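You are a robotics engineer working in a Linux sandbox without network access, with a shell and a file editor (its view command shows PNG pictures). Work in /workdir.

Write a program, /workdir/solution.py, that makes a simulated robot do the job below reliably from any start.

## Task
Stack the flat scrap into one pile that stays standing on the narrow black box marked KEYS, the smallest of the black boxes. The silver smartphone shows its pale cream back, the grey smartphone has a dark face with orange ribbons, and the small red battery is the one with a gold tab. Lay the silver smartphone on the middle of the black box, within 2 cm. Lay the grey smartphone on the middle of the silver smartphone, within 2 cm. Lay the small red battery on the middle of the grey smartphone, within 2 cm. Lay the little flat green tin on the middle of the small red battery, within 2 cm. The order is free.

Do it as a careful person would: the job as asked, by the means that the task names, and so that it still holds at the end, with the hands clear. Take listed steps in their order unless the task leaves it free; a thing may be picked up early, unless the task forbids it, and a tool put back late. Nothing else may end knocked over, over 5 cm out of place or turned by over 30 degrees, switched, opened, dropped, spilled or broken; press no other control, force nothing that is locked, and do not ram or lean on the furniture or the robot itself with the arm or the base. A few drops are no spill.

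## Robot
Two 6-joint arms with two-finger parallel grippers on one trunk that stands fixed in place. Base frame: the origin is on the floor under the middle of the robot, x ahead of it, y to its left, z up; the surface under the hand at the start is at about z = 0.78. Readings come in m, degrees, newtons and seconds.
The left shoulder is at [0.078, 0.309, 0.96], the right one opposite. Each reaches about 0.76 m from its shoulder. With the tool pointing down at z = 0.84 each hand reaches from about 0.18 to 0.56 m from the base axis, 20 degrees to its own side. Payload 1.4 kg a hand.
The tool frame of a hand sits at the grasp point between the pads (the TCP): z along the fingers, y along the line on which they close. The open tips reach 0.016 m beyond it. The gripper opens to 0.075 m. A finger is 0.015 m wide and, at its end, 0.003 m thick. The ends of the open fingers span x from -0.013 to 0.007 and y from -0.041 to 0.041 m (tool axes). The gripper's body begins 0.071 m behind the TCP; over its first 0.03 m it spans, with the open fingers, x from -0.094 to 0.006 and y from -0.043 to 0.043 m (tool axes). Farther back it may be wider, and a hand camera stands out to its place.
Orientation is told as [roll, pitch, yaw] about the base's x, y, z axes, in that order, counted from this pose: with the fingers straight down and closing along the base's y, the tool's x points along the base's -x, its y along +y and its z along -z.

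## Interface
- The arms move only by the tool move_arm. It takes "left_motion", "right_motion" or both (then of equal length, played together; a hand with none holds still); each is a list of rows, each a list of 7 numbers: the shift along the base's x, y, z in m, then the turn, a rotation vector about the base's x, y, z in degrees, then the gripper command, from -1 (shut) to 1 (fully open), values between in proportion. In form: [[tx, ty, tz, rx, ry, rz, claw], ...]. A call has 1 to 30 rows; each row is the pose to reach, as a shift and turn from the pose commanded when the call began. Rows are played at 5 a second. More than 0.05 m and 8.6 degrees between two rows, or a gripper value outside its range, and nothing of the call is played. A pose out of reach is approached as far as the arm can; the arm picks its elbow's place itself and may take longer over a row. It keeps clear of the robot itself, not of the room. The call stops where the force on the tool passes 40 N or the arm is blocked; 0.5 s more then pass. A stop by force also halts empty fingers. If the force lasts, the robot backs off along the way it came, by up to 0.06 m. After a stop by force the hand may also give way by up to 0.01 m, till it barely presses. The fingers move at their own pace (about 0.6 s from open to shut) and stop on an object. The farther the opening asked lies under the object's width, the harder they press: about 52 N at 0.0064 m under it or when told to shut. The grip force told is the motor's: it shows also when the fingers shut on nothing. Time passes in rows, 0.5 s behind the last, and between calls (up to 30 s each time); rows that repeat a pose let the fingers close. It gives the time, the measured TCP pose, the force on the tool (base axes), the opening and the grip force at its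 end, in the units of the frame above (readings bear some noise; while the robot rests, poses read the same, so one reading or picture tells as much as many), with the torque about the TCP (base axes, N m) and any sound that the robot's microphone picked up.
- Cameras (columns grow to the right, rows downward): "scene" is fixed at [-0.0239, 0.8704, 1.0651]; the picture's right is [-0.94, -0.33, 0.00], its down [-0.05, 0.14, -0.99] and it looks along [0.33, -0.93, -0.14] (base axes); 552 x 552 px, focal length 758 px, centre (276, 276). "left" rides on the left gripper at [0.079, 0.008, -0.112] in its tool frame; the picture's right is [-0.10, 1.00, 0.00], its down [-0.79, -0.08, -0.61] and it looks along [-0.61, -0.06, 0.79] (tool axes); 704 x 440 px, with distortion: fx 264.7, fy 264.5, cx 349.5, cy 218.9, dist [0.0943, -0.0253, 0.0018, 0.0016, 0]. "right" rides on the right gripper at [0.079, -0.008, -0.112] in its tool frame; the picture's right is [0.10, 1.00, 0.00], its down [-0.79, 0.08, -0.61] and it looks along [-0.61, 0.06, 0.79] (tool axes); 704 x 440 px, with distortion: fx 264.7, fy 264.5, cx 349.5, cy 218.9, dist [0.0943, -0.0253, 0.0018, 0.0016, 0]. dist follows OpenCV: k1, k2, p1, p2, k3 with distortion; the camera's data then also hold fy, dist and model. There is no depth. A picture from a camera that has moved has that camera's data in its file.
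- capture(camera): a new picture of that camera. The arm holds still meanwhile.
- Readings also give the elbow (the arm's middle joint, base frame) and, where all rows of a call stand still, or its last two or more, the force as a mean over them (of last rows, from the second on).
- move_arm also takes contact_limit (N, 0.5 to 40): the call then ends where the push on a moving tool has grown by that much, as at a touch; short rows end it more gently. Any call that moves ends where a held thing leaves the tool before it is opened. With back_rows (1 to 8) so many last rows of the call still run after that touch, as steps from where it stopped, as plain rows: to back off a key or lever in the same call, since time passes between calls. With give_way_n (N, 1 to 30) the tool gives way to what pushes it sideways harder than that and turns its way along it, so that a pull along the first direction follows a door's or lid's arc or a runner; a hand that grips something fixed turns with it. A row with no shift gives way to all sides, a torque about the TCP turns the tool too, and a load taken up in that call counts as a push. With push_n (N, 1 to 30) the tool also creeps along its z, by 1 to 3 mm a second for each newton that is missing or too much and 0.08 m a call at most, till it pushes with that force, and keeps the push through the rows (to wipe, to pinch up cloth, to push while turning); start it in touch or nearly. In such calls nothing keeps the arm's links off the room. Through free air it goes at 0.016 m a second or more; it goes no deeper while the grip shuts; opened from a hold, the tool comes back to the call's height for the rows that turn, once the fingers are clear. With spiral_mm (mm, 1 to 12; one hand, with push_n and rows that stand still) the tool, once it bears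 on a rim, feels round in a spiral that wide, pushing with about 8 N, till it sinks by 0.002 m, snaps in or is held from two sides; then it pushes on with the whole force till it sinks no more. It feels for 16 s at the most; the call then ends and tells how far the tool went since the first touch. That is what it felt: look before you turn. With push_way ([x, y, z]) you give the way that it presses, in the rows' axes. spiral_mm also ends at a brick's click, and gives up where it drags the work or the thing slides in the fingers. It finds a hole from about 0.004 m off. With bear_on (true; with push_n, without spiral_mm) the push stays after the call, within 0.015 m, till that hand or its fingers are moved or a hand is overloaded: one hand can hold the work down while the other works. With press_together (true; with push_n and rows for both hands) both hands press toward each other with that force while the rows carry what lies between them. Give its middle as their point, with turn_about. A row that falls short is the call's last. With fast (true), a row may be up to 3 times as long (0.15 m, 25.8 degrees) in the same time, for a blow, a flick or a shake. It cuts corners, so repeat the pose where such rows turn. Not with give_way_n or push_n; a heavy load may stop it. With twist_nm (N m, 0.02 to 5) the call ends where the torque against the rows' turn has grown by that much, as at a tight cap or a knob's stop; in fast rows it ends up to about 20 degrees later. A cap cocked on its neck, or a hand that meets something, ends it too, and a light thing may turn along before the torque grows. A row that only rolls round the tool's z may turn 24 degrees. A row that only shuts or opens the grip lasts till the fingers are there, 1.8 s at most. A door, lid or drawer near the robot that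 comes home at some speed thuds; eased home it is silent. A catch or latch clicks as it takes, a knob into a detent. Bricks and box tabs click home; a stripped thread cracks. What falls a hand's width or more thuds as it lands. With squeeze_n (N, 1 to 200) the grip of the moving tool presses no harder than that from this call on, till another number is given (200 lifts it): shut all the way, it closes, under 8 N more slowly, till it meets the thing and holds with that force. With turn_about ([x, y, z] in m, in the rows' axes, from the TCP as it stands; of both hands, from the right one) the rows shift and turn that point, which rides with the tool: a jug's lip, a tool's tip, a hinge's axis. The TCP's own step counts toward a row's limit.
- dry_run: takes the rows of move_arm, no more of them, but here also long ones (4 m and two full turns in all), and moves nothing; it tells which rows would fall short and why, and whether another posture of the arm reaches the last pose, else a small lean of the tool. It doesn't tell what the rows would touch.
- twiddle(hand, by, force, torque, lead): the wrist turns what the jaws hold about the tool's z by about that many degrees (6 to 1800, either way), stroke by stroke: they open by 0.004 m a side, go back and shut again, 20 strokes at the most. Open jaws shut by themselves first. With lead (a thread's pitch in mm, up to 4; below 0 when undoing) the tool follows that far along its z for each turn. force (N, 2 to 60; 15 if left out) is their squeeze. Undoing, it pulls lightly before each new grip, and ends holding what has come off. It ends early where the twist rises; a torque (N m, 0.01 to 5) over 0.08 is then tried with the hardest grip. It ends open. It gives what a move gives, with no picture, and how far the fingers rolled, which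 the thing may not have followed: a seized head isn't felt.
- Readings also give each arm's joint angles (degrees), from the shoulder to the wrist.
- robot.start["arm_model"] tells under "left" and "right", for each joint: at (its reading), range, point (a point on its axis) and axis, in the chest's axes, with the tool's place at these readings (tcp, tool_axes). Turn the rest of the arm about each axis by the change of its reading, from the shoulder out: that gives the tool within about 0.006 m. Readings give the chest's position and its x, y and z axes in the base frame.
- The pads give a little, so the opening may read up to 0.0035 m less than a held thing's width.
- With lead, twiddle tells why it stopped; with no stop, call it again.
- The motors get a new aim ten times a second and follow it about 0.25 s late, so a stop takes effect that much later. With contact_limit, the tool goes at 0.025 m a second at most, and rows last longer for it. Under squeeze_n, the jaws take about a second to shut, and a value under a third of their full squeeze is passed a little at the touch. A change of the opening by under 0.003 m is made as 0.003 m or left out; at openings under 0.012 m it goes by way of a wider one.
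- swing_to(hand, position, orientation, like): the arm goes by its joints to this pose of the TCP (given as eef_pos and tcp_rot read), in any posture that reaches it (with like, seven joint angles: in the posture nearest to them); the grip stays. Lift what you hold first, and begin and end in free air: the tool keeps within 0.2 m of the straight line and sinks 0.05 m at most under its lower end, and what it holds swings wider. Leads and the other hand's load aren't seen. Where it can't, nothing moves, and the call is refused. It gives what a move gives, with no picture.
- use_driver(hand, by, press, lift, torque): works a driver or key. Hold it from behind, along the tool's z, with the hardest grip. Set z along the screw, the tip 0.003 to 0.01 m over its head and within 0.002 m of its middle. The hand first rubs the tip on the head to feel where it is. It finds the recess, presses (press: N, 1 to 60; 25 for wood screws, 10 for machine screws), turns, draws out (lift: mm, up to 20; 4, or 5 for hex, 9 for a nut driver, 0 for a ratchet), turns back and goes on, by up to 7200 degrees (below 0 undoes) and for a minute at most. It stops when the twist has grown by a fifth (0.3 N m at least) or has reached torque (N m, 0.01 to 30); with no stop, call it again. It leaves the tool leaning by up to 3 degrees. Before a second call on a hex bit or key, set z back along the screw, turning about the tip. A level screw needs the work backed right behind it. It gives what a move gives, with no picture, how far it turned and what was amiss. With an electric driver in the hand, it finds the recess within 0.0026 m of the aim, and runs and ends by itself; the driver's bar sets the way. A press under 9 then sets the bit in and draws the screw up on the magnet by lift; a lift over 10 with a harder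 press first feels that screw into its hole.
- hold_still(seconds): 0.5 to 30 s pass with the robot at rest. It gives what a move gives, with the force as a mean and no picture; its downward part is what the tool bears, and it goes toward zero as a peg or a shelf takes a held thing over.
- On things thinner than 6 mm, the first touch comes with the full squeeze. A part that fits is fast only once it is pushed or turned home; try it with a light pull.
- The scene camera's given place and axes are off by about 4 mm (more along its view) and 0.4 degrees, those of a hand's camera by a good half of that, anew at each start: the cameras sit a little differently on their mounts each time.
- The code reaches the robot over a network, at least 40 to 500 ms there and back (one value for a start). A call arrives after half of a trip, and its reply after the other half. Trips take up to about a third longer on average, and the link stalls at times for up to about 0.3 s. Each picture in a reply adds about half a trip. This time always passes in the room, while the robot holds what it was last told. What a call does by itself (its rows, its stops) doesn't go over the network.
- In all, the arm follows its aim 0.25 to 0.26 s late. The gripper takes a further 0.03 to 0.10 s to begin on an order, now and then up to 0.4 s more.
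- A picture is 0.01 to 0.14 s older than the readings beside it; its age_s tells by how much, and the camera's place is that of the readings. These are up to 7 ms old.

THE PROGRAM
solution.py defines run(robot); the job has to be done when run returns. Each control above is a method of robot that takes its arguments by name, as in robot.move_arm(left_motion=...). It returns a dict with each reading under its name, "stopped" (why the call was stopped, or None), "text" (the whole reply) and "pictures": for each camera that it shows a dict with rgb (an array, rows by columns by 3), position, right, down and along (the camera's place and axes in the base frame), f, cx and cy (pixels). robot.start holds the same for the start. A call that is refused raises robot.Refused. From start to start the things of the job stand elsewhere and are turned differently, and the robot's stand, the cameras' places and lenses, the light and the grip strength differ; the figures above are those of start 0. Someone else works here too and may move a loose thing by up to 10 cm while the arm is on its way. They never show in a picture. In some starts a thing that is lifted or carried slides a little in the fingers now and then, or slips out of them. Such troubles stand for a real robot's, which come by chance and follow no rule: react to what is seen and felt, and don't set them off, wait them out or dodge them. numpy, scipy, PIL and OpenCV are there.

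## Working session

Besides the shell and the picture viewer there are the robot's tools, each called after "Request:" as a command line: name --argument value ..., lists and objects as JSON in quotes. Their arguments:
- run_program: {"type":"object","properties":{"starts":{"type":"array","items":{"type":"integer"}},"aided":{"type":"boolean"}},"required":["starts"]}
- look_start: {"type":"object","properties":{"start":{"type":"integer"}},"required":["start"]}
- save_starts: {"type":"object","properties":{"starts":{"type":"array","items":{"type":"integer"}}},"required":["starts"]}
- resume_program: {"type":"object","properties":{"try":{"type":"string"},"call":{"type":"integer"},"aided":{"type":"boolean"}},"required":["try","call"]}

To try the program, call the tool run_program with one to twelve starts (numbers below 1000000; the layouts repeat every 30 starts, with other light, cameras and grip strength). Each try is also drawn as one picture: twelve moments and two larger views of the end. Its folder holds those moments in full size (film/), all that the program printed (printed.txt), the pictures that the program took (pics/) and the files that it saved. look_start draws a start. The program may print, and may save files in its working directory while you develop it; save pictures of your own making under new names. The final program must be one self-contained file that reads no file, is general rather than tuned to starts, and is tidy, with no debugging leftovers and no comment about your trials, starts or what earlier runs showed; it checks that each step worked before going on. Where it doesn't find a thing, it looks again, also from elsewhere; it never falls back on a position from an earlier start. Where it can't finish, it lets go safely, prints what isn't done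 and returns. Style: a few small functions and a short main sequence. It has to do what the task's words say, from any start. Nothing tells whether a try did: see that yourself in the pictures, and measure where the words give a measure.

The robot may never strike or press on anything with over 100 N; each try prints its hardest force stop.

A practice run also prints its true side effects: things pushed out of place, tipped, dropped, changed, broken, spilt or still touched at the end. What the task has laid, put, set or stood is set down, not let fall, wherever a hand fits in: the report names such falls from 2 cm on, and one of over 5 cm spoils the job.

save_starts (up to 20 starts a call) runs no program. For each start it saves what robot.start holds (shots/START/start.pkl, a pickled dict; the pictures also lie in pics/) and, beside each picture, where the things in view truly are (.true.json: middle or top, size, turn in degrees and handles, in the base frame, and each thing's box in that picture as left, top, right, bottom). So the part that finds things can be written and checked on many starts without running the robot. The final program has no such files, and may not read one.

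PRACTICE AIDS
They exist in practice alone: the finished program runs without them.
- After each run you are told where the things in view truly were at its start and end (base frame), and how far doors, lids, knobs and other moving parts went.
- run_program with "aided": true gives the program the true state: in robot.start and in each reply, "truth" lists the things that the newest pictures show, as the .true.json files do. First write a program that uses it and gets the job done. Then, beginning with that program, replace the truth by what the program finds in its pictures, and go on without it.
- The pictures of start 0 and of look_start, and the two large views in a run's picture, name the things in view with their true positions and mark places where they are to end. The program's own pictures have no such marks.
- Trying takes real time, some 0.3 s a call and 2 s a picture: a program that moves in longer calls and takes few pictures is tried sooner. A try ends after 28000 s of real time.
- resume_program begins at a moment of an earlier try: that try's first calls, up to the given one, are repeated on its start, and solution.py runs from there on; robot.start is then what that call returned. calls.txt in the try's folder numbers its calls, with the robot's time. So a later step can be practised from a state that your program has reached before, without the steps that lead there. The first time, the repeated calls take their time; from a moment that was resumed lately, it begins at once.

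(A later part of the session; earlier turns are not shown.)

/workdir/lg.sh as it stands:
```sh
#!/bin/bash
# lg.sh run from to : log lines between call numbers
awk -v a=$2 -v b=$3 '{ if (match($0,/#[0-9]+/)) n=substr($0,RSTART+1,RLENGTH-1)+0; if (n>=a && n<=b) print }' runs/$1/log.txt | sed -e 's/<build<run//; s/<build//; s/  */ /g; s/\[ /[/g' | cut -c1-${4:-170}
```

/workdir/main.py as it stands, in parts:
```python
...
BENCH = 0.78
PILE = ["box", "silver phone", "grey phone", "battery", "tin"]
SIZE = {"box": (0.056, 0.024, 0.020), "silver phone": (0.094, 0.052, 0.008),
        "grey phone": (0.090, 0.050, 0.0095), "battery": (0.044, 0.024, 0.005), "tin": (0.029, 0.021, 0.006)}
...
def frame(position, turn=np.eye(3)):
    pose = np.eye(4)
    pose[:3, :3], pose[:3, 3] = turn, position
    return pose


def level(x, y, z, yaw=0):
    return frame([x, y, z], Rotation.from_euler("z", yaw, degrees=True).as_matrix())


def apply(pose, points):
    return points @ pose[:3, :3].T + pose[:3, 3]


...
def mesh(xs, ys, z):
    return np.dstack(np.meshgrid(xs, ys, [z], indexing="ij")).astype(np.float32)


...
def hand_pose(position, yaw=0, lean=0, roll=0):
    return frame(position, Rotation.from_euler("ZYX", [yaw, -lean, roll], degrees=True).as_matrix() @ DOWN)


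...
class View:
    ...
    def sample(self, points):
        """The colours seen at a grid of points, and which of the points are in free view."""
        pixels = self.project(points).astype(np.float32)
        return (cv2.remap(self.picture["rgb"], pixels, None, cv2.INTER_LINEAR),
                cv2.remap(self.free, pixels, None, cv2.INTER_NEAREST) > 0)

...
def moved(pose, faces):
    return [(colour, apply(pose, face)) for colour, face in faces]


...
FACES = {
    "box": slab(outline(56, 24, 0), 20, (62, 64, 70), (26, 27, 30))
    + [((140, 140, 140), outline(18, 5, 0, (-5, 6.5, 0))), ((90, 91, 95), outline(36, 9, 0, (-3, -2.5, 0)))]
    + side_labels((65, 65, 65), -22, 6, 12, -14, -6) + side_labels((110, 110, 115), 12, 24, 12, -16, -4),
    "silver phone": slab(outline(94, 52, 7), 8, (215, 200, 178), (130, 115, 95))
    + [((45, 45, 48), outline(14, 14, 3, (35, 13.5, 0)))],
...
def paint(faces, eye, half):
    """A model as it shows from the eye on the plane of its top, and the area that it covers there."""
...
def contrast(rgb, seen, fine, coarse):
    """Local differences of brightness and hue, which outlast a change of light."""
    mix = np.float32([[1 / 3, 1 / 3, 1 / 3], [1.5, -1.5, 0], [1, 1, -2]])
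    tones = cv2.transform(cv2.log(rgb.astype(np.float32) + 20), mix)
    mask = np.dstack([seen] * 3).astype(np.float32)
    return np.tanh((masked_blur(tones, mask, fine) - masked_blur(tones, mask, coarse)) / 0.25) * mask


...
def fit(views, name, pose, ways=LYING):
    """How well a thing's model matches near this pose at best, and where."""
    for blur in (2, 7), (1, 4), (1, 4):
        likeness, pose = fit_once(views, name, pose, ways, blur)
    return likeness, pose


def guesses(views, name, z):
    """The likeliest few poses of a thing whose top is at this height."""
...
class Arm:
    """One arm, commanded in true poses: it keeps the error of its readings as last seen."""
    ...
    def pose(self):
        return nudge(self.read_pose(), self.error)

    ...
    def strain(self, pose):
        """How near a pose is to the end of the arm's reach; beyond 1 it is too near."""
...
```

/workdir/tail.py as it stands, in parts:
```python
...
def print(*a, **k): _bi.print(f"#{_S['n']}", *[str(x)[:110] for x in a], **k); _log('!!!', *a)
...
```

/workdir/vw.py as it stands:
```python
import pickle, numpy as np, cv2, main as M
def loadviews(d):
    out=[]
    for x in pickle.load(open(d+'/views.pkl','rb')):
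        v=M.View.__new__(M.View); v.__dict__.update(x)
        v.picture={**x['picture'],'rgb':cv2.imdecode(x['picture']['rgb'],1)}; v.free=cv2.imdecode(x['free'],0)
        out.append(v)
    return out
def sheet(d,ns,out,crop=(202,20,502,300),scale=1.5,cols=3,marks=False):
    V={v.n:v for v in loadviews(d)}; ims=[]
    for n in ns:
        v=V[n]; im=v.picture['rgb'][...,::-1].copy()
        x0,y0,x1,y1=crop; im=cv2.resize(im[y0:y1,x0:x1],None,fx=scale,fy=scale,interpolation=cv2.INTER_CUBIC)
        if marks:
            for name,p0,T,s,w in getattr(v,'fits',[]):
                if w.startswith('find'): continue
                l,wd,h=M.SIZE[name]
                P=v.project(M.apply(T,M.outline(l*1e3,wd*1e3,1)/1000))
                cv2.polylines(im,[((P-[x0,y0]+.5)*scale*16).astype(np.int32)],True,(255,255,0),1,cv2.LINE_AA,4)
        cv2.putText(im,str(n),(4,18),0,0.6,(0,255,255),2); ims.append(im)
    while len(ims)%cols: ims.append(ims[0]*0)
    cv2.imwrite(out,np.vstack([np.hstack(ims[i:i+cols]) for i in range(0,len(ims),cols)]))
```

```bash
cd /workdir && ./lg.sh 011_start31 50 60 400 | grep -v "straddle"; grep "FOUND silver" runs/011_start31/log.txt | head -2; ./lg.sh 011_start55 54 62 400 | grep -v "straddle"; grep "FOUND silver" runs/011_start55/log.txt | head -2
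```

```text
 #50 t94.4 l lift<pick n2 ask[0. 0. 4.] got[-0.5 0.2 0.3] rot[0. 0.2 0. ] z2.0 F[-2.4, 0.4, -1.7] o0.0512 g49.9
 #51 t95.5 l lift<pick n2 ask[0.5 -0.2 4. ] got[-2.2 1.3 0.4] rot[0. 0.7 0.1] z2.4 F[-1.7, -0.3, -1.7] o0.0512 g49.7
 #52 t96.6 l lift<pick n2 ask[2.7 -1.5 4. ] got[0.9 0.1 1.4] rot[0.4 0.6 0. ] z3.8 F[1.3, -0.3, -2.3] o0.0512 g50.1
 #53 t97.7 l lift<pick n2 ask[1.8 -1.6 4. ] got[0.7 -0.8 2.2] rot[0.3 0.4 -0.2] z6.0 F[1.6, 0.1, -3.5] o0.0512 g50.1
 #54 t98.9 l lift<pick n2 ask[1.1 -0.8 4. ] got[3.4 -0.7 5.8] rot[0.3 -0.6 -0.1] z11.8 F[2.4, -0.4, -1.8] o0.0512 g50.0
 #55 t100.6 l move<travel<carry n5 ask[0. 0. 32.2] got[-0.2 -0.2 29.9] rot[-0. -0. 0.] z41.7 F[0.2, 0.2, -3.6] o0.0512 g50.4
 #56 t106.0 l move<travel<carry n22 ask[6.7 -166.9 2.3] got[12.7 -168.1 18.1] rot[5.7 3.9 -0.6] z60.0 F[1.4, -0.8, 0.9] o0.0 g37.8 clock: 106.0
left_eef_pos: [0.4979, 0.0311, 0.8607]
left_tcp_rot: [6.3, -21.0, -4.2]
left_wrist_force: [1.4, -0.8, 0.9]
left_ft_torque: [0.03, -0.01, 0.03]
left_opening: 0.0
left_gripper_force: 37.8
left_joint angles: [34.3, 54.6, 0.0, 51.5, 58.6, 105.9, 29.2]
left_elbow: [0.2539, 0.1669, 1.1131]
right_eef_pos: [0.2764, -0.4222, 0.9813]
right_tcp_rot: [-0.3, -0.1, 0.1]
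right_wrist_force: [-1.0, 0.
!!! Setback: the left arm stopped: stopped in row 22 (left hand): the held thing left the tool; the commanded pose is now the measured one.
 #58 t109.2 l move<travel<park n6 ask[0. 0. 40.1] got[0.4 0.5 43.9] rot[-0.3 -0.5 0.1] z103.8 F[-5.8, 6.1, -1.7] o0.004 g0.0
 #59 t114.9 l move<travel<park n25 ask[-210.5 380. 79. ] got[-212.5 379.1 72.2] rot[-1. 0.4 0.6] z177.3 F[-0.6, -1.7, -1.4] o0.004 g0.1
FOUND silver phone [475.3 203.9 788.  -88.8   0.    0. ]
FOUND silver phone [494.   53.8 788.    4.8   0.    0. ]
 #54 t96.2 l lift<pick n2 ask[0. 0. 4.] got[-1.4 0.4 0.6] rot[0.2 0.4 -0. ] z1.9 F[1.7, -1.9, -1.5] o0.0511 g51.0
 #55 t97.3 l lift<pick n2 ask[1.4 -0.4 4. ] got[0.5 -0.3 3.2] rot[0.1 0.1 -0. ] z5.1 F[-1.3, -0.6, -2.8] o0.0511 g50.7
 #56 t98.4 l lift<pick n2 ask[0.9 -0.1 4. ] got[0. 0. 3.7] rot[0.1 0.2 -0.1] z8.8 F[-0.4, -0.5, -3.2] o0.0511 g51.1
 #57 t99.4 l lift<pick n2 ask[0.9 -0.1 4. ] got[3.5 -1.1 7.1] rot[-0.2 -0.6 0. ] z15.9 F[2.8, -1.5, -2.1] o0.0511 g51.0
 #58 t101.0 l move<travel<carry n4 ask[0. 0. 28.1] got[-1.5 0.7 25.5] rot[0.1 0.2 0. ] z41.4 F[-0.6, -0.1, -3.2] o0.0511 g51.0
 #59 t103.6 l move<travel<carry n12 ask[85. -171.8 2.6] got[70.8 -134.5 13.7] rot[-1.5 -0.5 -7.6] z55.1 F[-0.4, 0.8, 0.2] o0.0 g28.8 clock: 103.6
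left_eef_pos: [0.4652, 0.0265, 0.8508]
left_tcp_rot: [0.3, -18.2, -66.6]
left_wrist_force: [-0.4, 0.8, 0.2]
left_ft_torque: [-0.01, 0.02, -0.01]
left_opening: 0.0
left_gripper_force: 28.8
left_joint angles: [33.5, 46.7, 0.0, 67.8, 50.0, 80.4, -31.8]
left_elbow: [0.237, 0.1828, 1.141]
right_eef_pos: [0.2767, -0.421, 0.9813]
right_tcp_rot: [-0.2, 0.5, 0.3]
right_wrist_force: [0.7, -0.2,
!!! Setback: the left arm stopped: stopped in row 8 (left hand): the held thing left the tool; the commanded pose is now the measured one.
 #61 t106.8 l move<travel<park n6 ask[0. 0. 45.] got[-1.6 1.2 34. ] rot[0.5 1. -0.1] z89.0 F[0.1, 0.1, -2.2] o0.0038 g0.0
 #62 t108.0 l move<travel<park n3 ask[1.6 -1.2 11. ] got[2.3 -1.6 12.4] rot[-0. -0. 0.] z101.4 F[1.1, -0.2, -1.9] o0.0038 g0.0
FOUND silver phone [396.4 151.4 788.  -89.8   0.    0. ]
FOUND silver phone [447.9  60.4 788.  -66.2   0.    0. ]
```

```bash
cd /workdir && export OMP_NUM_THREADS=1 OPENBLAS_NUM_THREADS=1 && python - <<'E'
import vw,main as M,numpy as np,cv2
rows=[]
for d,T in (('011_start35',M.level(.497,-.104,.8,-35)),('011_start46',M.level(.386,.008,.8,38))):
    V=vw.loadviews('runs/'+d)[:6]
    s,T=M.fit(V,'box',T); print(d,s,[round(float(M.fit([v],'box',T)[0]),2) for v in V])
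    grid=M.mesh(np.arange(-60,61,.6),np.arange(-60,61,.6),0)/1000
    ims=[]
    for v in V:
        im,seen=v.sample(M.apply(T,grid)); im=im[...,::-1].copy(); im[~seen]//=2; ims.append(np.clip(im*1.3,0,255).astype(np.uint8))
    rows.append(np.hstack(ims))
    print([(g[:2,3].round(3).tolist()) for g in M.guesses(V,'box',.8)])
cv2.imwrite('viz/a.png',np.vstack(rows))
E
```

```text
011_start35 0.65134865 [0.63, 0.62, 0.0, 0.0, 0.68, 0.7]
[[0.268, -0.094], [0.268, -0.112], [0.648, 0.408], [0.268, -0.112]]
011_start46 0.7241825 [0.73, 0.0, 0.75, 0.7, 0.0, 0.74]
[[0.528, 0.418], [0.528, 0.418], [0.508, 0.418], [0.51, 0.418]]
```

View /workdir/viz/a.png

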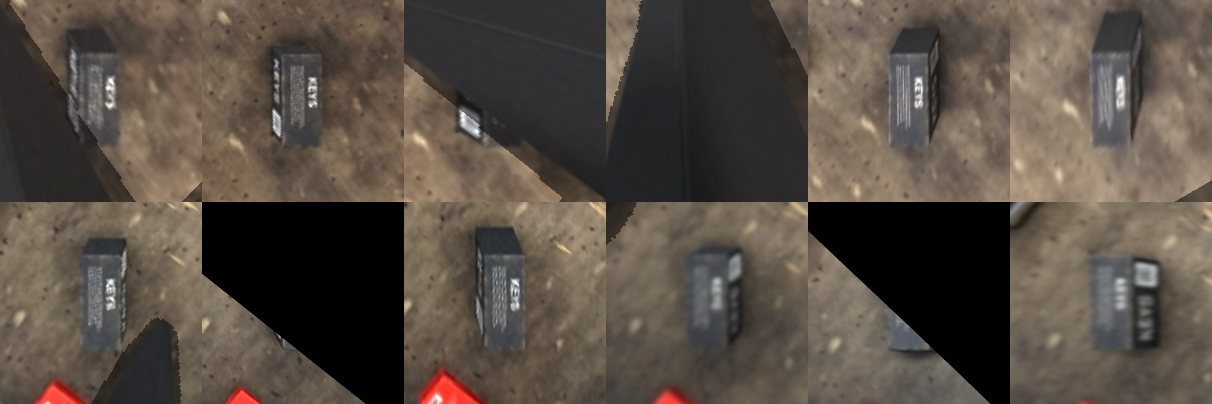

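```bash
cd /workdir && export OMP_NUM_THREADS=1 OPENBLAS_NUM_THREADS=1 && cat > gtest.py <<'E'
import vw,main as M,numpy as np,cv2,glob,re,pickle,os,sys
from main import *
from multiprocessing import Pool
def load():
    S=[]
    for d in sorted(glob.glob('runs/0*_start*')):
        if not os.path.exists(d+'/views.pkl') or d[5:8]<'008': continue
        L=open(d+'/log.txt').read(); V=vw.loadviews(d)[:6]
        T={}
        for n in PILE:
            m=re.search(rf'FOUND {n} \[(.*?)\]',L); x=np.array(m[1].split(),float); T[n]=level(x[0]/1e3,x[1]/1e3,BENCH+SIZE[n][2],x[3])
        for v in V: v.__dict__.pop('marks',None)
        S.append((d[5:],V,T,float(re.search(r'front (\S+)',L)[1])))
    return S
S=load()
def scores(views,name,z,front,fine,coarse,pw,reg):
    grid = mesh(np.arange(front, front+0.42, 0.002), np.arange(-0.42, 0.42, 0.002), z)
    total, weights = np.zeros(grid.shape, np.float32), np.full(grid.shape[:2], 1e-6, np.float32)
    for view in views:
        rgb, seen = view.sample(grid)
        weight = seen / np.linalg.norm(grid - view.pose[:3, 3], axis=2) ** pw
        total += contrast(rgb, seen, fine, coarse) * weight[..., None]
        weights += weight
    top = total / weights[..., None]
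    half = np.full(2, 2 * int(np.hypot(*SIZE[name][:2]) * 250 + 4))
    out = []
    for yaw in range(0, 360, 10):
        rgb, area = paint(moved(level(0, 0, 0, yaw), FACES[name]), np.array([0, 0, 1e4]), half)
        model, area = (contrast(rgb, np.ones_like(area), 2*fine, 2*coarse) * area[..., None])[::2, ::2], area[::2, ::2]
        match = sum(cv2.filter2D(top[..., c], -1, model[..., c],borderType=cv2.BORDER_CONSTANT) for c in range(3))
        energy = cv2.filter2D((top ** 2).sum(2) + reg, -1, area.astype(np.float32))
        out.append(match / np.linalg.norm(model) / np.sqrt(energy))
    return grid,np.max(out,0)
def one(a):
    name,p=a; r=[]
    for d,V,T,front in S:
        g,s=scores(V,name,T[name][2,3],front,*p)
        dist=np.linalg.norm(g[...,:2]-T[name][:2,3],axis=2)
        r.append((s[dist<0.008].max(),s[dist>0.03].max()))
    r=np.array(r); q=r[:,0]/r[:,1]
    return f'{name} {p} true {r[:,0].min():.2f}/{r[:,0].mean():.2f} false {r[:,1].max():.2f}/{r[:,1].mean():.2f} ratio {np.sort(q)[:4].round(2)} {S[q.argmin()][0]}'
if __name__=='__main__':
    with Pool(2) as p:
        for l in p.imap(one,eval(sys.argv[1])): print(l,flush=True)
E
time python gtest.py "[('box',p) for p in [(0.8,3,6,.02),(0.8,6,6,.02),(0.8,10,6,.02),(1.2,10,6,.02),(0.8,6,2,.02),(0.8,6,12,.02),(0.8,6,6,.1),(0.8,6,6,.005)]]"
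```

```text
Traceback (most recent call last):
  File "/workdir/gtest.py", line 15, in <module>
    S=load()
  File "/workdir/gtest.py", line 8, in load
    L=open(d+'/log.txt').read(); V=vw.loadviews(d)[:6]
      ~~~~^^^^^^^^^^^^^^
FileNotFoundError: [Errno 2] No such file or directory: 'runs/008_start0/log.txt'

real	0m0.435s
user	0m0.385s
sys	0m0.039s
```

```bash
cd /workdir && export OMP_NUM_THREADS=1 OPENBLAS_NUM_THREADS=1 && sed -i "s/d\[5:8\]<'008'/d[5:8]<'009'/" gtest.py && time python gtest.py "[('box',p) for p in [(0.8,3,6,.02),(0.8,6,6,.02),(0.8,10,6,.02),(1.2,10,6,.02),(0.8,6,2,.02),(0.8,6,12,.02),(0.8,6,6,.1),(0.8,6,6,.005)]]"
```

```text
box (0.8, 3, 6, 0.02) true 0.44/0.56 false 0.47/0.42 ratio [1.02 1.06 1.12 1.21] 010_start43
box (0.8, 6, 6, 0.02) true 0.62/0.71 false 0.58/0.55 ratio [1.08 1.15 1.15 1.18] 011_start35
box (0.8, 10, 6, 0.02) true 0.71/0.78 false 0.66/0.62 ratio [1.07 1.09 1.17 1.18] 011_start35
box (1.2, 10, 6, 0.02) true 0.75/0.81 false 0.70/0.64 ratio [1.08 1.09 1.18 1.19] 011_start35
box (0.8, 6, 2, 0.02) true 0.65/0.73 false 0.60/0.55 ratio [1.13 1.14 1.2  1.21] 011_start35
box (0.8, 6, 12, 0.02) true 0.59/0.69 false 0.59/0.55 ratio [1.02 1.02 1.11 1.14] 010_start43
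box (0.8, 6, 6, 0.1) true 0.56/0.65 false 0.55/0.52 ratio [1.02 1.06 1.09 1.12] 011_start35
box (0.8, 6, 6, 0.005) true 0.63/0.73 false 0.59/0.56 ratio [1.08 1.16 1.16 1.18] 011_start35
real	0m53.740s
user	1m35.086s
sys	0m0.781s
```

```bash
cd /workdir && export OMP_NUM_THREADS=1 OPENBLAS_NUM_THREADS=1 && time python gtest.py "[(n,p) for n in PILE for p in [(0.8,3,6,.02),(0.8,5,2,.01),(0.8,5,0,.01),(0.8,4,2,.01)]]"
```

```text
box (0.8, 3, 6, 0.02) true 0.44/0.56 false 0.47/0.42 ratio [1.02 1.06 1.12 1.21] 010_start43
box (0.8, 5, 2, 0.01) true 0.63/0.71 false 0.57/0.52 ratio [1.14 1.23 1.23 1.24] 011_start35
box (0.8, 5, 0, 0.01) true 0.63/0.72 false 0.58/0.52 ratio [1.21 1.23 1.24 1.26] 011_start35
box (0.8, 4, 2, 0.01) true 0.58/0.67 false 0.53/0.47 ratio [1.18 1.23 1.28 1.3 ] 011_start35
silver phone (0.8, 3, 6, 0.02) true 0.83/0.88 false 0.43/0.39 ratio [1.94 2.12 2.15 2.17] 011_start37
silver phone (0.8, 5, 2, 0.01) true 0.85/0.92 false 0.47/0.41 ratio [1.89 2.07 2.11 2.2 ] 011_start37
silver phone (0.8, 5, 0, 0.01) true 0.84/0.91 false 0.47/0.41 ratio [1.88 2.04 2.09 2.2 ] 011_start37
silver phone (0.8, 4, 2, 0.01) true 0.85/0.91 false 0.47/0.41 ratio [1.87 2.07 2.09 2.15] 011_start37
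grey phone (0.8, 3, 6, 0.02) true 0.71/0.79 false 0.41/0.37 ratio [1.97 1.97 1.99 2.01] 010_start33
grey phone (0.8, 5, 2, 0.01) true 0.79/0.83 false 0.42/0.41 ratio [1.92 1.96 1.97 1.98] 011_start52
grey phone (0.8, 5, 0, 0.01) true 0.77/0.81 false 0.42/0.40 ratio [1.91 1.95 1.95 1.95] 011_start52
grey phone (0.8, 4, 2, 0.01) true 0.76/0.81 false 0.39/0.36 ratio [2.05 2.1  2.14 2.14] 011_start46
battery (0.8, 3, 6, 0.02) true 0.56/0.73 false 0.45/0.42 ratio [1.34 1.36 1.59 1.62] 011_start32
battery (0.8, 5, 2, 0.01) true 0.55/0.72 false 0.55/0.51 ratio [1.08 1.17 1.29 1.33] 011_start32
battery (0.8, 5, 0, 0.01) true 0.52/0.70 false 0.55/0.51 ratio [1.02 1.16 1.19 1.23] 011_start32
battery (0.8, 4, 2, 0.01) true 0.52/0.71 false 0.50/0.47 ratio [1.09 1.21 1.36 1.38] 011_start32
tin (0.8, 3, 6, 0.02) true 0.73/0.82 false 0.55/0.49 ratio [1.43 1.5  1.54 1.54] 010_start43
tin (0.8, 5, 2, 0.01) true 0.73/0.83 false 0.65/0.61 ratio [1.14 1.25 1.26 1.26] 010_start43
tin (0.8, 5, 0, 0.01) true 0.72/0.82 false 0.64/0.61 ratio [1.13 1.25 1.26 1.27] 010_start43
tin (0.8, 4, 2, 0.01) true 0.72/0.83 false 0.60/0.56 ratio [1.23 1.36 1.38 1.39] 010_start43
real	1m55.646s
user	3m40.779s
sys	0m0.552s
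```

```bash
cd /workdir && export OMP_NUM_THREADS=1 OPENBLAS_NUM_THREADS=1 && python - <<'E'
import main as M,numpy as np,pickle
class R: pass
r=R(); r.start=pickle.load(open('shots/0/start.pkl','rb'))
a=M.Arm(r,'left',1)
for off in 0,25,45:
  o=[]
  for L in 0,10,20,30,40,45,50,60,70:
    h=M.hand_pose([0,0,0],off,L); ok=[d for d in np.arange(.3,.8,.002) if a.strain(M.frame([0.06+d,0.3,0.795]-M.apply(h,M.TIP))@h)<=1]
    o.append(f'{L}:{min(ok):.2f}-{max(ok):.3f}' if ok else '')
  print(off,*o)
E
python - <<'E'
import cv2,glob,numpy as np
f=sorted(glob.glob('/workdir/runs/011_start32/film/*'));print(len(f),f[:3])
im=cv2.imread('/workdir/start0/pics/000_scene.png'); print(im.shape)
E
```

```text
0 0:0.30-0.468 10:0.30-0.512 20:0.30-0.558 30:0.30-0.604 40:0.30-0.648 45:0.30-0.670 50:0.30-0.690 60:0.30-0.724 70:0.30-0.750
25 0:0.30-0.472 10:0.30-0.512 20:0.30-0.554 30:0.30-0.596 40:0.30-0.636 45:0.30-0.656 50:0.30-0.674 60:0.30-0.706 70:0.30-0.730
45 0:0.30-0.482 10:0.30-0.514 20:0.30-0.546 30:0.30-0.578 40:0.30-0.610 45:0.30-0.624 50:0.30-0.638 60:0.30-0.666 70:0.30-0.688
12 ['/workdir/runs/011_start32/film/00_0s.png', '/workdir/runs/011_start32/film/01_36s.png', '/workdir/runs/011_start32/film/02_76s.png']
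(552, 552, 3)
```

View /workdir/runs/011_start31/film.png

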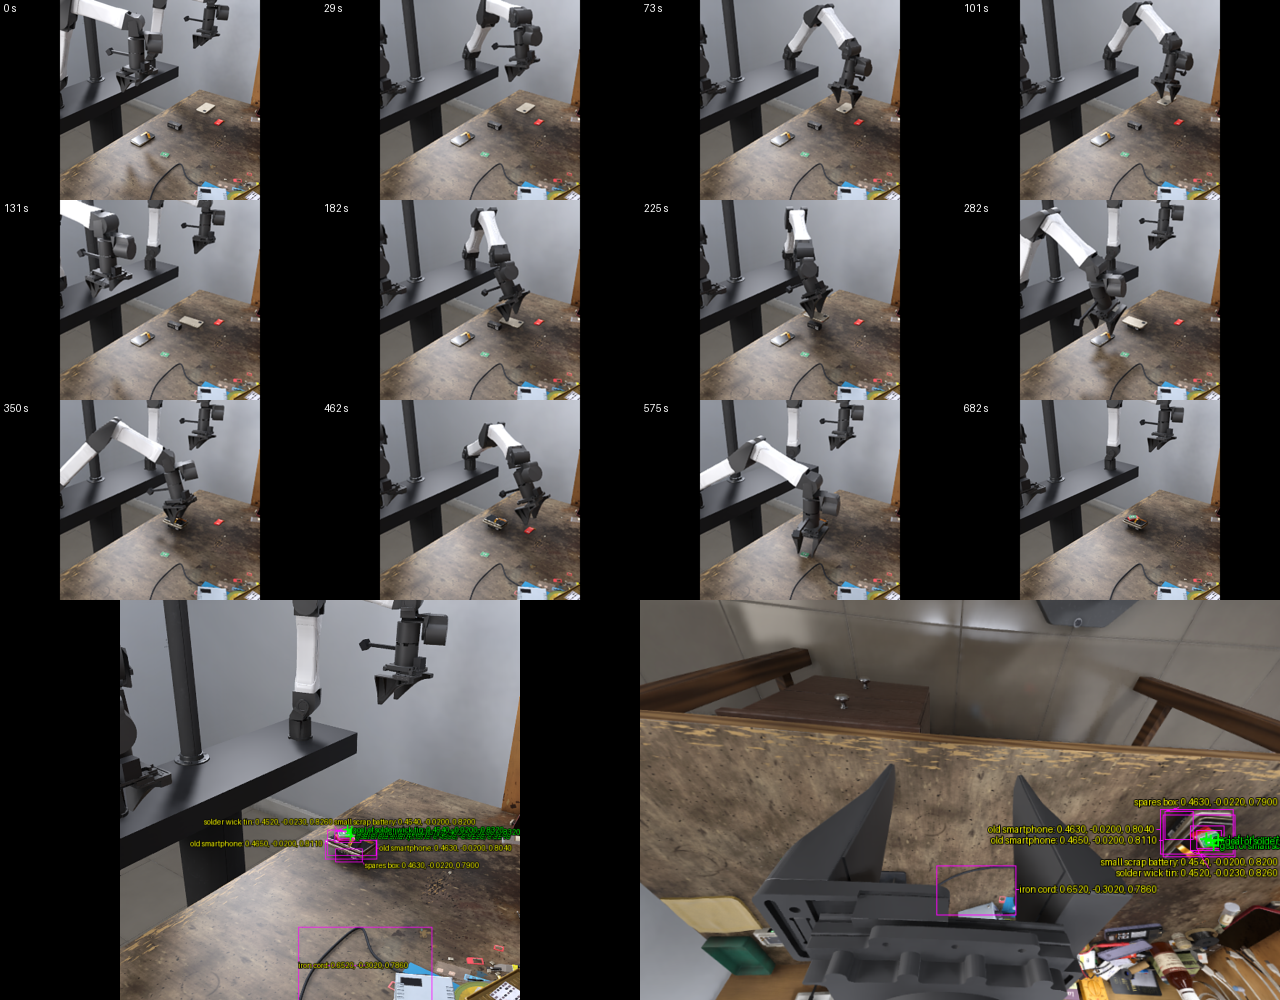

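```bash
cd /workdir && wc -l main.py tail.py && sed -n 1,420p main.py
```

```text
  839 main.py
   77 tail.py
  916 total
"""Stacks two phones, a battery and a tin on the narrow black box.

The arms' readings are off by degrees, so every hand picture is located against the wood grain of
the bench, and the things are found in it by fitting small painted models of them.
Poses are 4 x 4 matrices in the base frame; a thing's pose is that of the middle of its top face.
"""
import contextlib
import functools
import itertools
from dataclasses import dataclass, replace
from operator import itemgetter

import cv2
import numpy as np
from scipy.optimize import least_squares
from scipy.spatial.transform import Rotation

BENCH = 0.78
PILE = ["box", "silver phone", "grey phone", "battery", "tin"]
SIZE = {"box": (0.056, 0.024, 0.020), "silver phone": (0.094, 0.052, 0.008),
        "grey phone": (0.090, 0.050, 0.0095), "battery": (0.044, 0.024, 0.005), "tin": (0.029, 0.021, 0.006)}
BELOW = dict(zip(PILE[1:], PILE))
SHIFT = {"battery": (0.011, -0.002)}  # off the middle, clear of the grey phone's arched ribbon
LEEWAY = {"silver phone": 0.007, "grey phone": 0.008, "battery": 0.017, "tin": 0.008}  # from the middle
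SEEN, PLAIN = 0.5, 0.68  # likeness from which a model counts as seen, and as beyond doubt


class Setback(Exception):
    """A step did not go as planned."""


# ---------------------------------------------------------------- geometry

def frame(position, turn=np.eye(3)):
    pose = np.eye(4)
    pose[:3, :3], pose[:3, 3] = turn, position
    return pose


def level(x, y, z, yaw=0):
    return frame([x, y, z], Rotation.from_euler("z", yaw, degrees=True).as_matrix())


def apply(pose, points):
    return points @ pose[:3, :3].T + pose[:3, 3]


def nudge(pose, step):
    """The pose shifted by step[:3] and turned by the rotation vector step[3:]."""
    return frame(pose[:3, 3] + step[:3], Rotation.from_rotvec(step[3:]).as_matrix() @ pose[:3, :3])


def offset(pose, origin):
    """The step that nudges origin to pose."""
    turn = Rotation.from_matrix(pose[:3, :3] @ origin[:3, :3].T)
    return np.r_[pose[:3, 3] - origin[:3, 3], turn.as_rotvec()]


def raised(pose, height):
    return level(0, 0, height) @ pose


def apart(a, b):
    return np.linalg.norm(a[:2, 3] - b[:2, 3])


def differ(a, b):
    step = offset(a, b)
    return np.linalg.norm(step[:3]) > 0.008 or np.linalg.norm(step[3:]) > 0.15


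def mesh(xs, ys, z):
    return np.dstack(np.meshgrid(xs, ys, [z], indexing="ij")).astype(np.float32)


inv, first_item = np.linalg.inv, itemgetter(0)


# ---------------------------------------------------------------- the hand's shape

DOWN = np.diag([-1.0, 1.0, -1.0])
WIDE = 0.075
TIP = np.array([0.007, 0, 0.016])
FINGER = [(0.016, -0.004, 0.003), (-0.004, -0.024, 0.005), (-0.022, -0.044, 0.009),
          (-0.042, -0.094, 0.022), (-0.071, -0.094, 0.024)]  # z, x of the back edge, thickness


def hand_pose(position, yaw=0, lean=0, roll=0):
    return frame(position, Rotation.from_euler("ZYX", [yaw, -lean, roll], degrees=True).as_matrix() @ DOWN)


def finger_points(opening, side):
    zs = np.linspace(FINGER[-1][0], FINGER[0][0], 23)
    z, back, thick = np.array(FINGER[::-1]).T
    return np.array([(x, side * (opening / 2 + y), h)
                     for h in zs for x in np.linspace(TIP[0], np.interp(h, z, back), 7)
                     for y in (0, np.interp(h, z, thick))])


@functools.cache
def hand_points(opening):
    camera = np.array(list(itertools.product((0.06, 0.105), (-0.025, 0.025), (-0.135, -0.095))))
    return np.vstack([finger_points(opening, -1), finger_points(opening, 1), camera])


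def tip_height(hand):
    return apply(hand, TIP)[2] - BENCH


# ---------------------------------------------------------------- locating the pictures

SIFT = cv2.SIFT_create(2500, contrastThreshold=0.02, enable_precise_upscale=True)
MAP = mesh(np.arange(0.15, 0.75, 0.001), np.arange(-0.55, 0.5, 0.001), BENCH)


def masked_blur(image, mask, sigma):
    return cv2.GaussianBlur(image * mask, None, sigma) / np.maximum(cv2.GaussianBlur(mask, None, sigma), 1e-3)


class View:
    """A hand picture, the pose it was taken from, and the part of it that the hand leaves free."""

    def __init__(self, picture, arm):
        self.picture, self.mount = picture, arm.mount
        self.read, self.pose = arm.read_pose() @ inv(arm.mount), arm.pose() @ inv(arm.mount)
        self.free = np.zeros(picture["rgb"].shape[:2], np.uint8)
        self.free[:int(picture["cy"] + 0.25 * picture["fy"])] = 1
        for side in (-1, 1):
            finger = finger_points(arm.gap(), side)
            for part in (finger[finger[:, 2] > -0.025], finger[finger[:, 2] < -0.02]):
                self.hide(apply(self.hand(), part))
        self.find_grain()

    def hand(self):
        return self.pose @ self.mount

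    def project(self, points):
        p = self.picture
        x, y, z = np.moveaxis(apply(inv(self.pose).astype(np.float32), points.astype(np.float32)), -1, 0)
        x, y = x / np.maximum(z, 1e-3), y / np.maximum(z, 1e-3)
        k1, k2, p1, p2 = map(float, p["dist"][:4])
        r2 = np.minimum(x * x + y * y, 2.6)
        bend = 1 + r2 * (k1 + k2 * r2) + 2 * p1 * y + 2 * p2 * x
        return np.stack([(x * bend + p2 * r2) * p["f"] + p["cx"], (y * bend + p1 * r2) * p["fy"] + p["cy"]], -1)

    def hide(self, points):
        hull = cv2.convexHull(self.project(points).round().astype(np.int32))
        cv2.fillConvexPoly(self.free, hull, 0)
        cv2.polylines(self.free, [hull], True, 0, 9)

    def sample(self, points):
        """The colours seen at a grid of points, and which of the points are in free view."""
        pixels = self.project(points).astype(np.float32)
        return (cv2.remap(self.picture["rgb"], pixels, None, cv2.INTER_LINEAR),
                cv2.remap(self.free, pixels, None, cv2.INTER_NEAREST) > 0)

    def find_grain(self):
        rgb, seen = self.sample(MAP)
        grey = np.log(cv2.cvtColor(rgb, cv2.COLOR_RGB2GRAY).astype(np.float32) + 8)
        grain = (grey - masked_blur(grey, seen.astype(np.float32), 8)) * seen
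        grain = np.clip(128 + 400 * grain, 0, 255).astype(np.uint8)
        spots = SIFT.detect(grain, cv2.erode(seen.astype(np.uint8), np.ones((7, 7), np.uint8)))
        spots = list({spot.pt: spot for spot in spots}.values())
        for spot in spots:
            spot.angle = 0
        spots, self.marks = SIFT.compute(grain, spots)
        places = np.array([(spot.pt[1], spot.pt[0], 0) for spot in spots]).reshape(-1, 3) * 0.001 + MAP[0, 0]
        self.rays = apply(inv(self.pose), places)


def on_bench(camera, rays):
    ways = rays @ camera[:3, :3].T
    return camera[:2, 3] + ways[:, :2] * (BENCH - camera[2, 3]) / ways[:, 2:]


def shared_rays(a, b):
    """The rays of two views that meet the same specks of the bench, or None."""
    if min(len(a.rays), len(b.rays)) < 12:
        return None
    pairs = [p for p, q in cv2.BFMatcher().knnMatch(a.marks, b.marks, 2) if p.distance < 0.8 * q.distance]
    rays_a, rays_b = a.rays[[p.queryIdx for p in pairs]], b.rays[[p.trainIdx for p in pairs]]
    at_a, at_b = on_bench(a.pose, rays_a), on_bench(b.pose, rays_b)
    near = np.flatnonzero(np.linalg.norm(at_a - at_b, axis=1) < 0.09)
    if len(near) < 12:
        return None
    good = near[cv2.findHomography(at_a[near], at_b[near], cv2.RANSAC, 0.0015)[1].ravel() > 0]
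    return (rays_a[good], rays_b[good]) if len(good) >= 12 else None


def align(views, fixed=()):
    """Corrects the views' poses till all agree on the bench. Returns the specks that they share."""
    every = [*views, *fixed]
    links = [(i, j, rays) for i in range(len(views)) for j in range(i + 1, len(every))
             if (rays := shared_rays(every[i], every[j]))]
    if not links:
        return np.zeros((0, 2))
    doubt = np.tile([0.004] * 3 + [0.07] * 3, len(views))

    def misfit(steps):
        poses = [nudge(v.read, s) for v, s in zip(views, steps.reshape(-1, 6))] + [v.pose for v in fixed]
        gaps = [(on_bench(poses[i], a) - on_bench(poses[j], b)) / (poses[i][2, 3] + poses[j][2, 3] - 2 * BENCH)
                for i, j, (a, b) in links]
        return np.r_[steps / doubt, np.vstack(gaps).ravel() / 0.0015]

    first = np.concatenate([offset(v.pose, v.read) for v in views])
    steps = first + least_squares(lambda more: misfit(first + more), 0 * first, loss="soft_l1", x_scale=doubt,
                                  max_nfev=30).x
    for view, step in zip(views, steps.reshape(-1, 6)):
        view.pose = nudge(view.read, step)
    return np.vstack([on_bench(every[i].pose, a) for i, _, (a, _) in links])


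# ---------------------------------------------------------------- the things' looks (millimetres)

def outline(length, width, radius, at=(0, 0, 0)):
    angles = np.radians([quarter * 90 + a for quarter in range(4) for a in (0, 30, 60, 90)])
    corners = np.repeat([(1, 1), (-1, 1), (-1, -1), (1, -1)], 4, axis=0) * [length / 2 - radius, width / 2 - radius]
    return np.c_[corners + radius * np.c_[np.cos(angles), np.sin(angles)], np.zeros(16)] + at


def slab(top, depth, colour, side_colour):
    foot = top - [0, 0, depth]
    return [(side_colour, np.array([foot[i - 1], foot[i], top[i], top[i - 1]])) for i in range(16)] + [(colour, top)]


def side_labels(colour, x0, x1, y, z0, z1):
    label = np.array([[x0, -y, z0], [x1, -y, z0], [x1, -y, z1], [x0, -y, z1]], float)
    return [(colour, label), (colour, label * [-1, -1, 1])]


def ribbon(colour, line, width):
    half = np.array([width / 2, 0, 0])
    strips = [np.array([a - half, a + half, b + half, b - half]) for a, b in zip(line, line[1:])]
    return [(colour, face) for strip in strips for face in (strip, strip[::-1])]


def moved(pose, faces):
    return [(colour, apply(pose, face)) for colour, face in faces]


WOOD, ORANGE = (95, 80, 65), (190, 115, 30)
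ARCH = np.linspace([-19, -2.5, 0], [-11, 24.5, 0], 9) + np.outer(np.sin(np.linspace(0, np.pi, 9)), [0, 0, 14.5])
DISPLAY = (slab(outline(85, 49, 3), 2, (165, 165, 165), (200, 200, 200)) + [((35, 39, 46), outline(82.5, 46.5, 2))]
           + [(ORANGE, outline(39, 9.6, 0, (-20.5, -16, 0)))] + ribbon(ORANGE, ARCH, 10))
FACES = {
    "box": slab(outline(56, 24, 0), 20, (62, 64, 70), (26, 27, 30))
    + [((140, 140, 140), outline(18, 5, 0, (-5, 6.5, 0))), ((90, 91, 95), outline(36, 9, 0, (-3, -2.5, 0)))]
    + side_labels((65, 65, 65), -22, 6, 12, -14, -6) + side_labels((110, 110, 115), 12, 24, 12, -16, -4),
    "silver phone": slab(outline(94, 52, 7), 8, (215, 200, 178), (130, 115, 95))
    + [((45, 45, 48), outline(14, 14, 3, (35, 13.5, 0)))],
    "grey phone": slab(outline(90, 50, 6, (0, 0, -2.5)), 7, (150, 141, 123), (65, 58, 49))
    + [((35, 35, 35), outline(87, 47, 5, (0, 0, -2.5)))] + moved(level(-2.5, 0, 0, -3), DISPLAY),
    "battery": slab(outline(44, 24, 0.5), 5, (230, 60, 52), (185, 35, 30))
    + [((215, 190, 190), outline(5.6, 11.5, 0, (16, 4.3, 0))), ((240, 190, 185), outline(4, 16, 0, (-15.7, 0, 0)))],
    "tin": slab(outline(29.5, 21.5, 2.5), 6, (190, 200, 195), (160, 160, 155))
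    + [((50, 155, 95), outline(27.5, 19.5, 1.5)), ((190, 205, 200), outline(10, 10, 5))],
}


def paint(faces, eye, half):
    """A model as it shows from the eye on the plane of its top, and the area that it covers there."""
    rgb = np.full((6 * half[0] + 3, 6 * half[1] + 3, 3), WOOD, np.uint8)
    area = np.zeros(rgb.shape[:2], np.uint8)
    for colour, face in faces:
        flat = eye[:2] + (face[:, :2] - eye[:2]) * eye[2] / (eye[2] - face[:, 2:])
        if cv2.contourArea(flat.astype(np.float32), True) > 0:
            corners = [((flat + half)[:, ::-1] * 3 + 1).round().astype(np.int32)]
            cv2.fillPoly(rgb, corners, colour)
            cv2.fillPoly(area, corners, 1)
    area = cv2.dilate(area[1::3, 1::3], cv2.getStructuringElement(cv2.MORPH_ELLIPSE, (11, 11)))
    return cv2.resize(rgb, area.shape[::-1], interpolation=cv2.INTER_AREA), area > 0


def contrast(rgb, seen, fine, coarse):
    """Local differences of brightness and hue, which outlast a change of light."""
    mix = np.float32([[1 / 3, 1 / 3, 1 / 3], [1.5, -1.5, 0], [1, 1, -2]])
    tones = cv2.transform(cv2.log(rgb.astype(np.float32) + 20), mix)
    mask = np.dstack([seen] * 3).astype(np.float32)
    return np.tanh((masked_blur(tones, mask, fine) - masked_blur(tones, mask, coarse)) / 0.25) * mask


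def unit(values):
    return values.ravel() / (np.linalg.norm(values) + 1e-6)


# ---------------------------------------------------------------- finding the things

LYING, LOOSE = (0, 1, 5), range(6)  # the ways in which a fit may move a model


def fit_once(views, name, pose, ways, blur):
    half = (np.array(SIZE[name][:2]) * 500 + SIZE[name][2] * 1000 + 10).astype(int)
    grid = mesh(np.arange(-half[0], half[0] + 1), np.arange(-half[1], half[1] + 1), 0) / 1000
    steps = np.diag([0.0004] * 3 + [0.015] * 3)[list(ways)]
    parts, wanted = [], []
    for view in views:
        rgb, area = paint(FACES[name], apply(inv(pose), view.pose[:3, 3]) * 1000, half)
        seen = view.sample(apply(pose, grid))[1]
        if (seen & area).sum() > 0.5 * area.sum():
            parts.append((view, seen, seen & area))
            wanted.append(unit(contrast(rgb, seen, *blur)[seen & area]))
    if not parts:
        return 0, pose
    wanted = np.concatenate(wanted)

    def shown(step):
        points = apply(pose @ nudge(np.eye(4), step), grid)
        return np.concatenate([unit(contrast(v.sample(points)[0], seen, *blur)[used]) for v, seen, used in parts])

    for _ in range(5):
        now = shown(np.zeros(6))
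        likeness = now @ wanted / len(parts)
        slopes = np.array([shown(step) - shown(-step) for step in steps]).T / 2
        change = np.clip(np.linalg.lstsq(slopes, wanted / max(likeness, 0.5) - now, rcond=None)[0], -5, 5)
        pose = pose @ nudge(np.eye(4), change @ steps)
        if abs(change).max() < 0.2:
            break
    return likeness, pose


def fit(views, name, pose, ways=LYING):
    """How well a thing's model matches near this pose at best, and where."""
    for blur in (2, 7), (1, 4), (1, 4):
        likeness, pose = fit_once(views, name, pose, ways, blur)
    return likeness, pose


def guesses(views, name, z):
    """The likeliest few poses of a thing whose top is at this height."""
    grid = mesh(np.arange(0.2, 0.69, 0.002), np.arange(-0.42, 0.42, 0.002), z)
    total, weights = np.zeros(grid.shape, np.float32), np.full(grid.shape[:2], 1e-6, np.float32)
    for view in views:
        rgb, seen = view.sample(grid)
        weight = seen / np.linalg.norm(grid - view.pose[:3, 3], axis=2) ** 6
        total += contrast(rgb, seen, 0.8, 3) * weight[..., None]
        weights += weight
    top = total / weights[..., None]
    half = np.full(2, 2 * int(np.hypot(*SIZE[name][:2]) * 250 + 4))
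    scores = []
    for yaw in range(0, 360, 10):
        rgb, area = paint(moved(level(0, 0, 0, yaw), FACES[name]), np.array([0, 0, 1e4]), half)
        model, area = (contrast(rgb, np.ones_like(area), 1.6, 6) * area[..., None])[::2, ::2], area[::2, ::2]
        match = sum(cv2.filter2D(top[..., c], -1, model[..., c]) for c in range(3))
        energy = cv2.filter2D((top ** 2).sum(2) + 0.02, -1, area.astype(np.float32))
        scores.append(match / np.linalg.norm(model) / np.sqrt(energy))
    scores = np.array(scores)
    for _ in range(4):
        k, i, j = np.unravel_index(scores.argmax(), scores.shape)
        scores[np.arange(k - 3, k + 4) % 36, max(i - 5, 0):i + 6, max(j - 5, 0):j + 6] = 0
        yield level(*grid[i, j], 10 * k)


def better(old, new, margin):
    return new if new[0] > old[0] + margin else old


def locate(views, name, last, heights=()):
    """A thing's pose, near its last one or else anywhere at these heights; None if it isn't seen."""
    best = (0, None) if last is None else fit(views, name, last)
    if best[0] < PLAIN and heights:
        fits = (fit(views, name, guess) for z in heights for guess in guesses(views, name, z))
        best = better(best, max(fits, key=first_item), 0.03)
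    if 0.2 < best[0] < PLAIN:
        best = better(best, fit(views, name, best[1], LOOSE), 0.15)
    return best[1] if best[0] > SEEN else None


# ---------------------------------------------------------------- the arms

class Arm:
    """One arm, commanded in true poses: it keeps the error of its readings as last seen."""

    def __init__(self, robot, name, side):
        self.robot, self.name, self.side = robot, name, side
        self.base = np.array([0.06, 0.3 * side, 0.96])
        self.reply = robot.start
        self.error, self.opening = np.zeros(6), WIDE
        camera = robot.start["pictures"][name]
        axes = Rotation.from_matrix(np.array([camera[k] for k in ("right", "down", "along")]).T).as_matrix()
        self.mount = inv(frame(camera["position"], axes)) @ self.read_pose()  # the hand in its camera's frame

    def read_pose(self):
        roll, pitch, yaw = self.reply[self.name + "_tcp_rot"]
        return hand_pose(self.reply[self.name + "_eef_pos"], yaw, -pitch, roll)

    def pose(self):
        return nudge(self.read_pose(), self.error)

    def gap(self):
        return self.reply[self.name + "_opening"]

    def view(self):
        return View(self.robot.capture(camera=self.name)["pictures"][self.name], self)

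    def correct(self, shift):
        """Takes note that the fingers lie this far from where the hand's camera puts them."""
        self.mount = self.mount @ frame(shift @ self.pose()[:3, :3])
        self.error[:3] += shift

    def strain(self, pose):
        """How near a pose is to the end of the arm's reach; beyond 1 it is too near."""
        pose = nudge(pose, -self.error)
        wrist = apply(pose, np.array([-0.044, 0, -0.166])) - self.base
        radius = np.linalg.norm(wrist[:2])
        out = wrist[:2] / radius
        pitch = np.arctan2(pose[2, 2], pose[:2, 2] @ out)
        r, z = radius - 0.02 - 0.074 * np.cos(pitch), wrist[2] - 0.074 * np.sin(pitch)
        stretch = np.hypot(r, z) / 0.516
        bend = np.degrees(np.arctan2(z, r) - np.arccos(min(stretch, 1)) - pitch)
        twist = np.degrees(np.arccos(np.clip(pose[:3, 0] @ np.r_[out * np.sin(pitch), -np.cos(pitch)], -1, 1)))
        return max((stretch - 0.88) / 0.105, (bend - 80) / 19, (twist - 100) / 12, 0)

    def within_reach(self, pose):
        """The pose, drawn in toward the arm's base as far as the reach needs."""
        inward = unit(self.base[:2] - pose[:2, 3])
        nearer = (level(*(inward * d), 0) @ pose for d in np.arange(0, 0.2, 0.002))
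        return next((p for p in nearer if self.strain(p) <= 1), pose)

    def play(self, poses):
        """Plays poses as steps from where the hand is now."""
```

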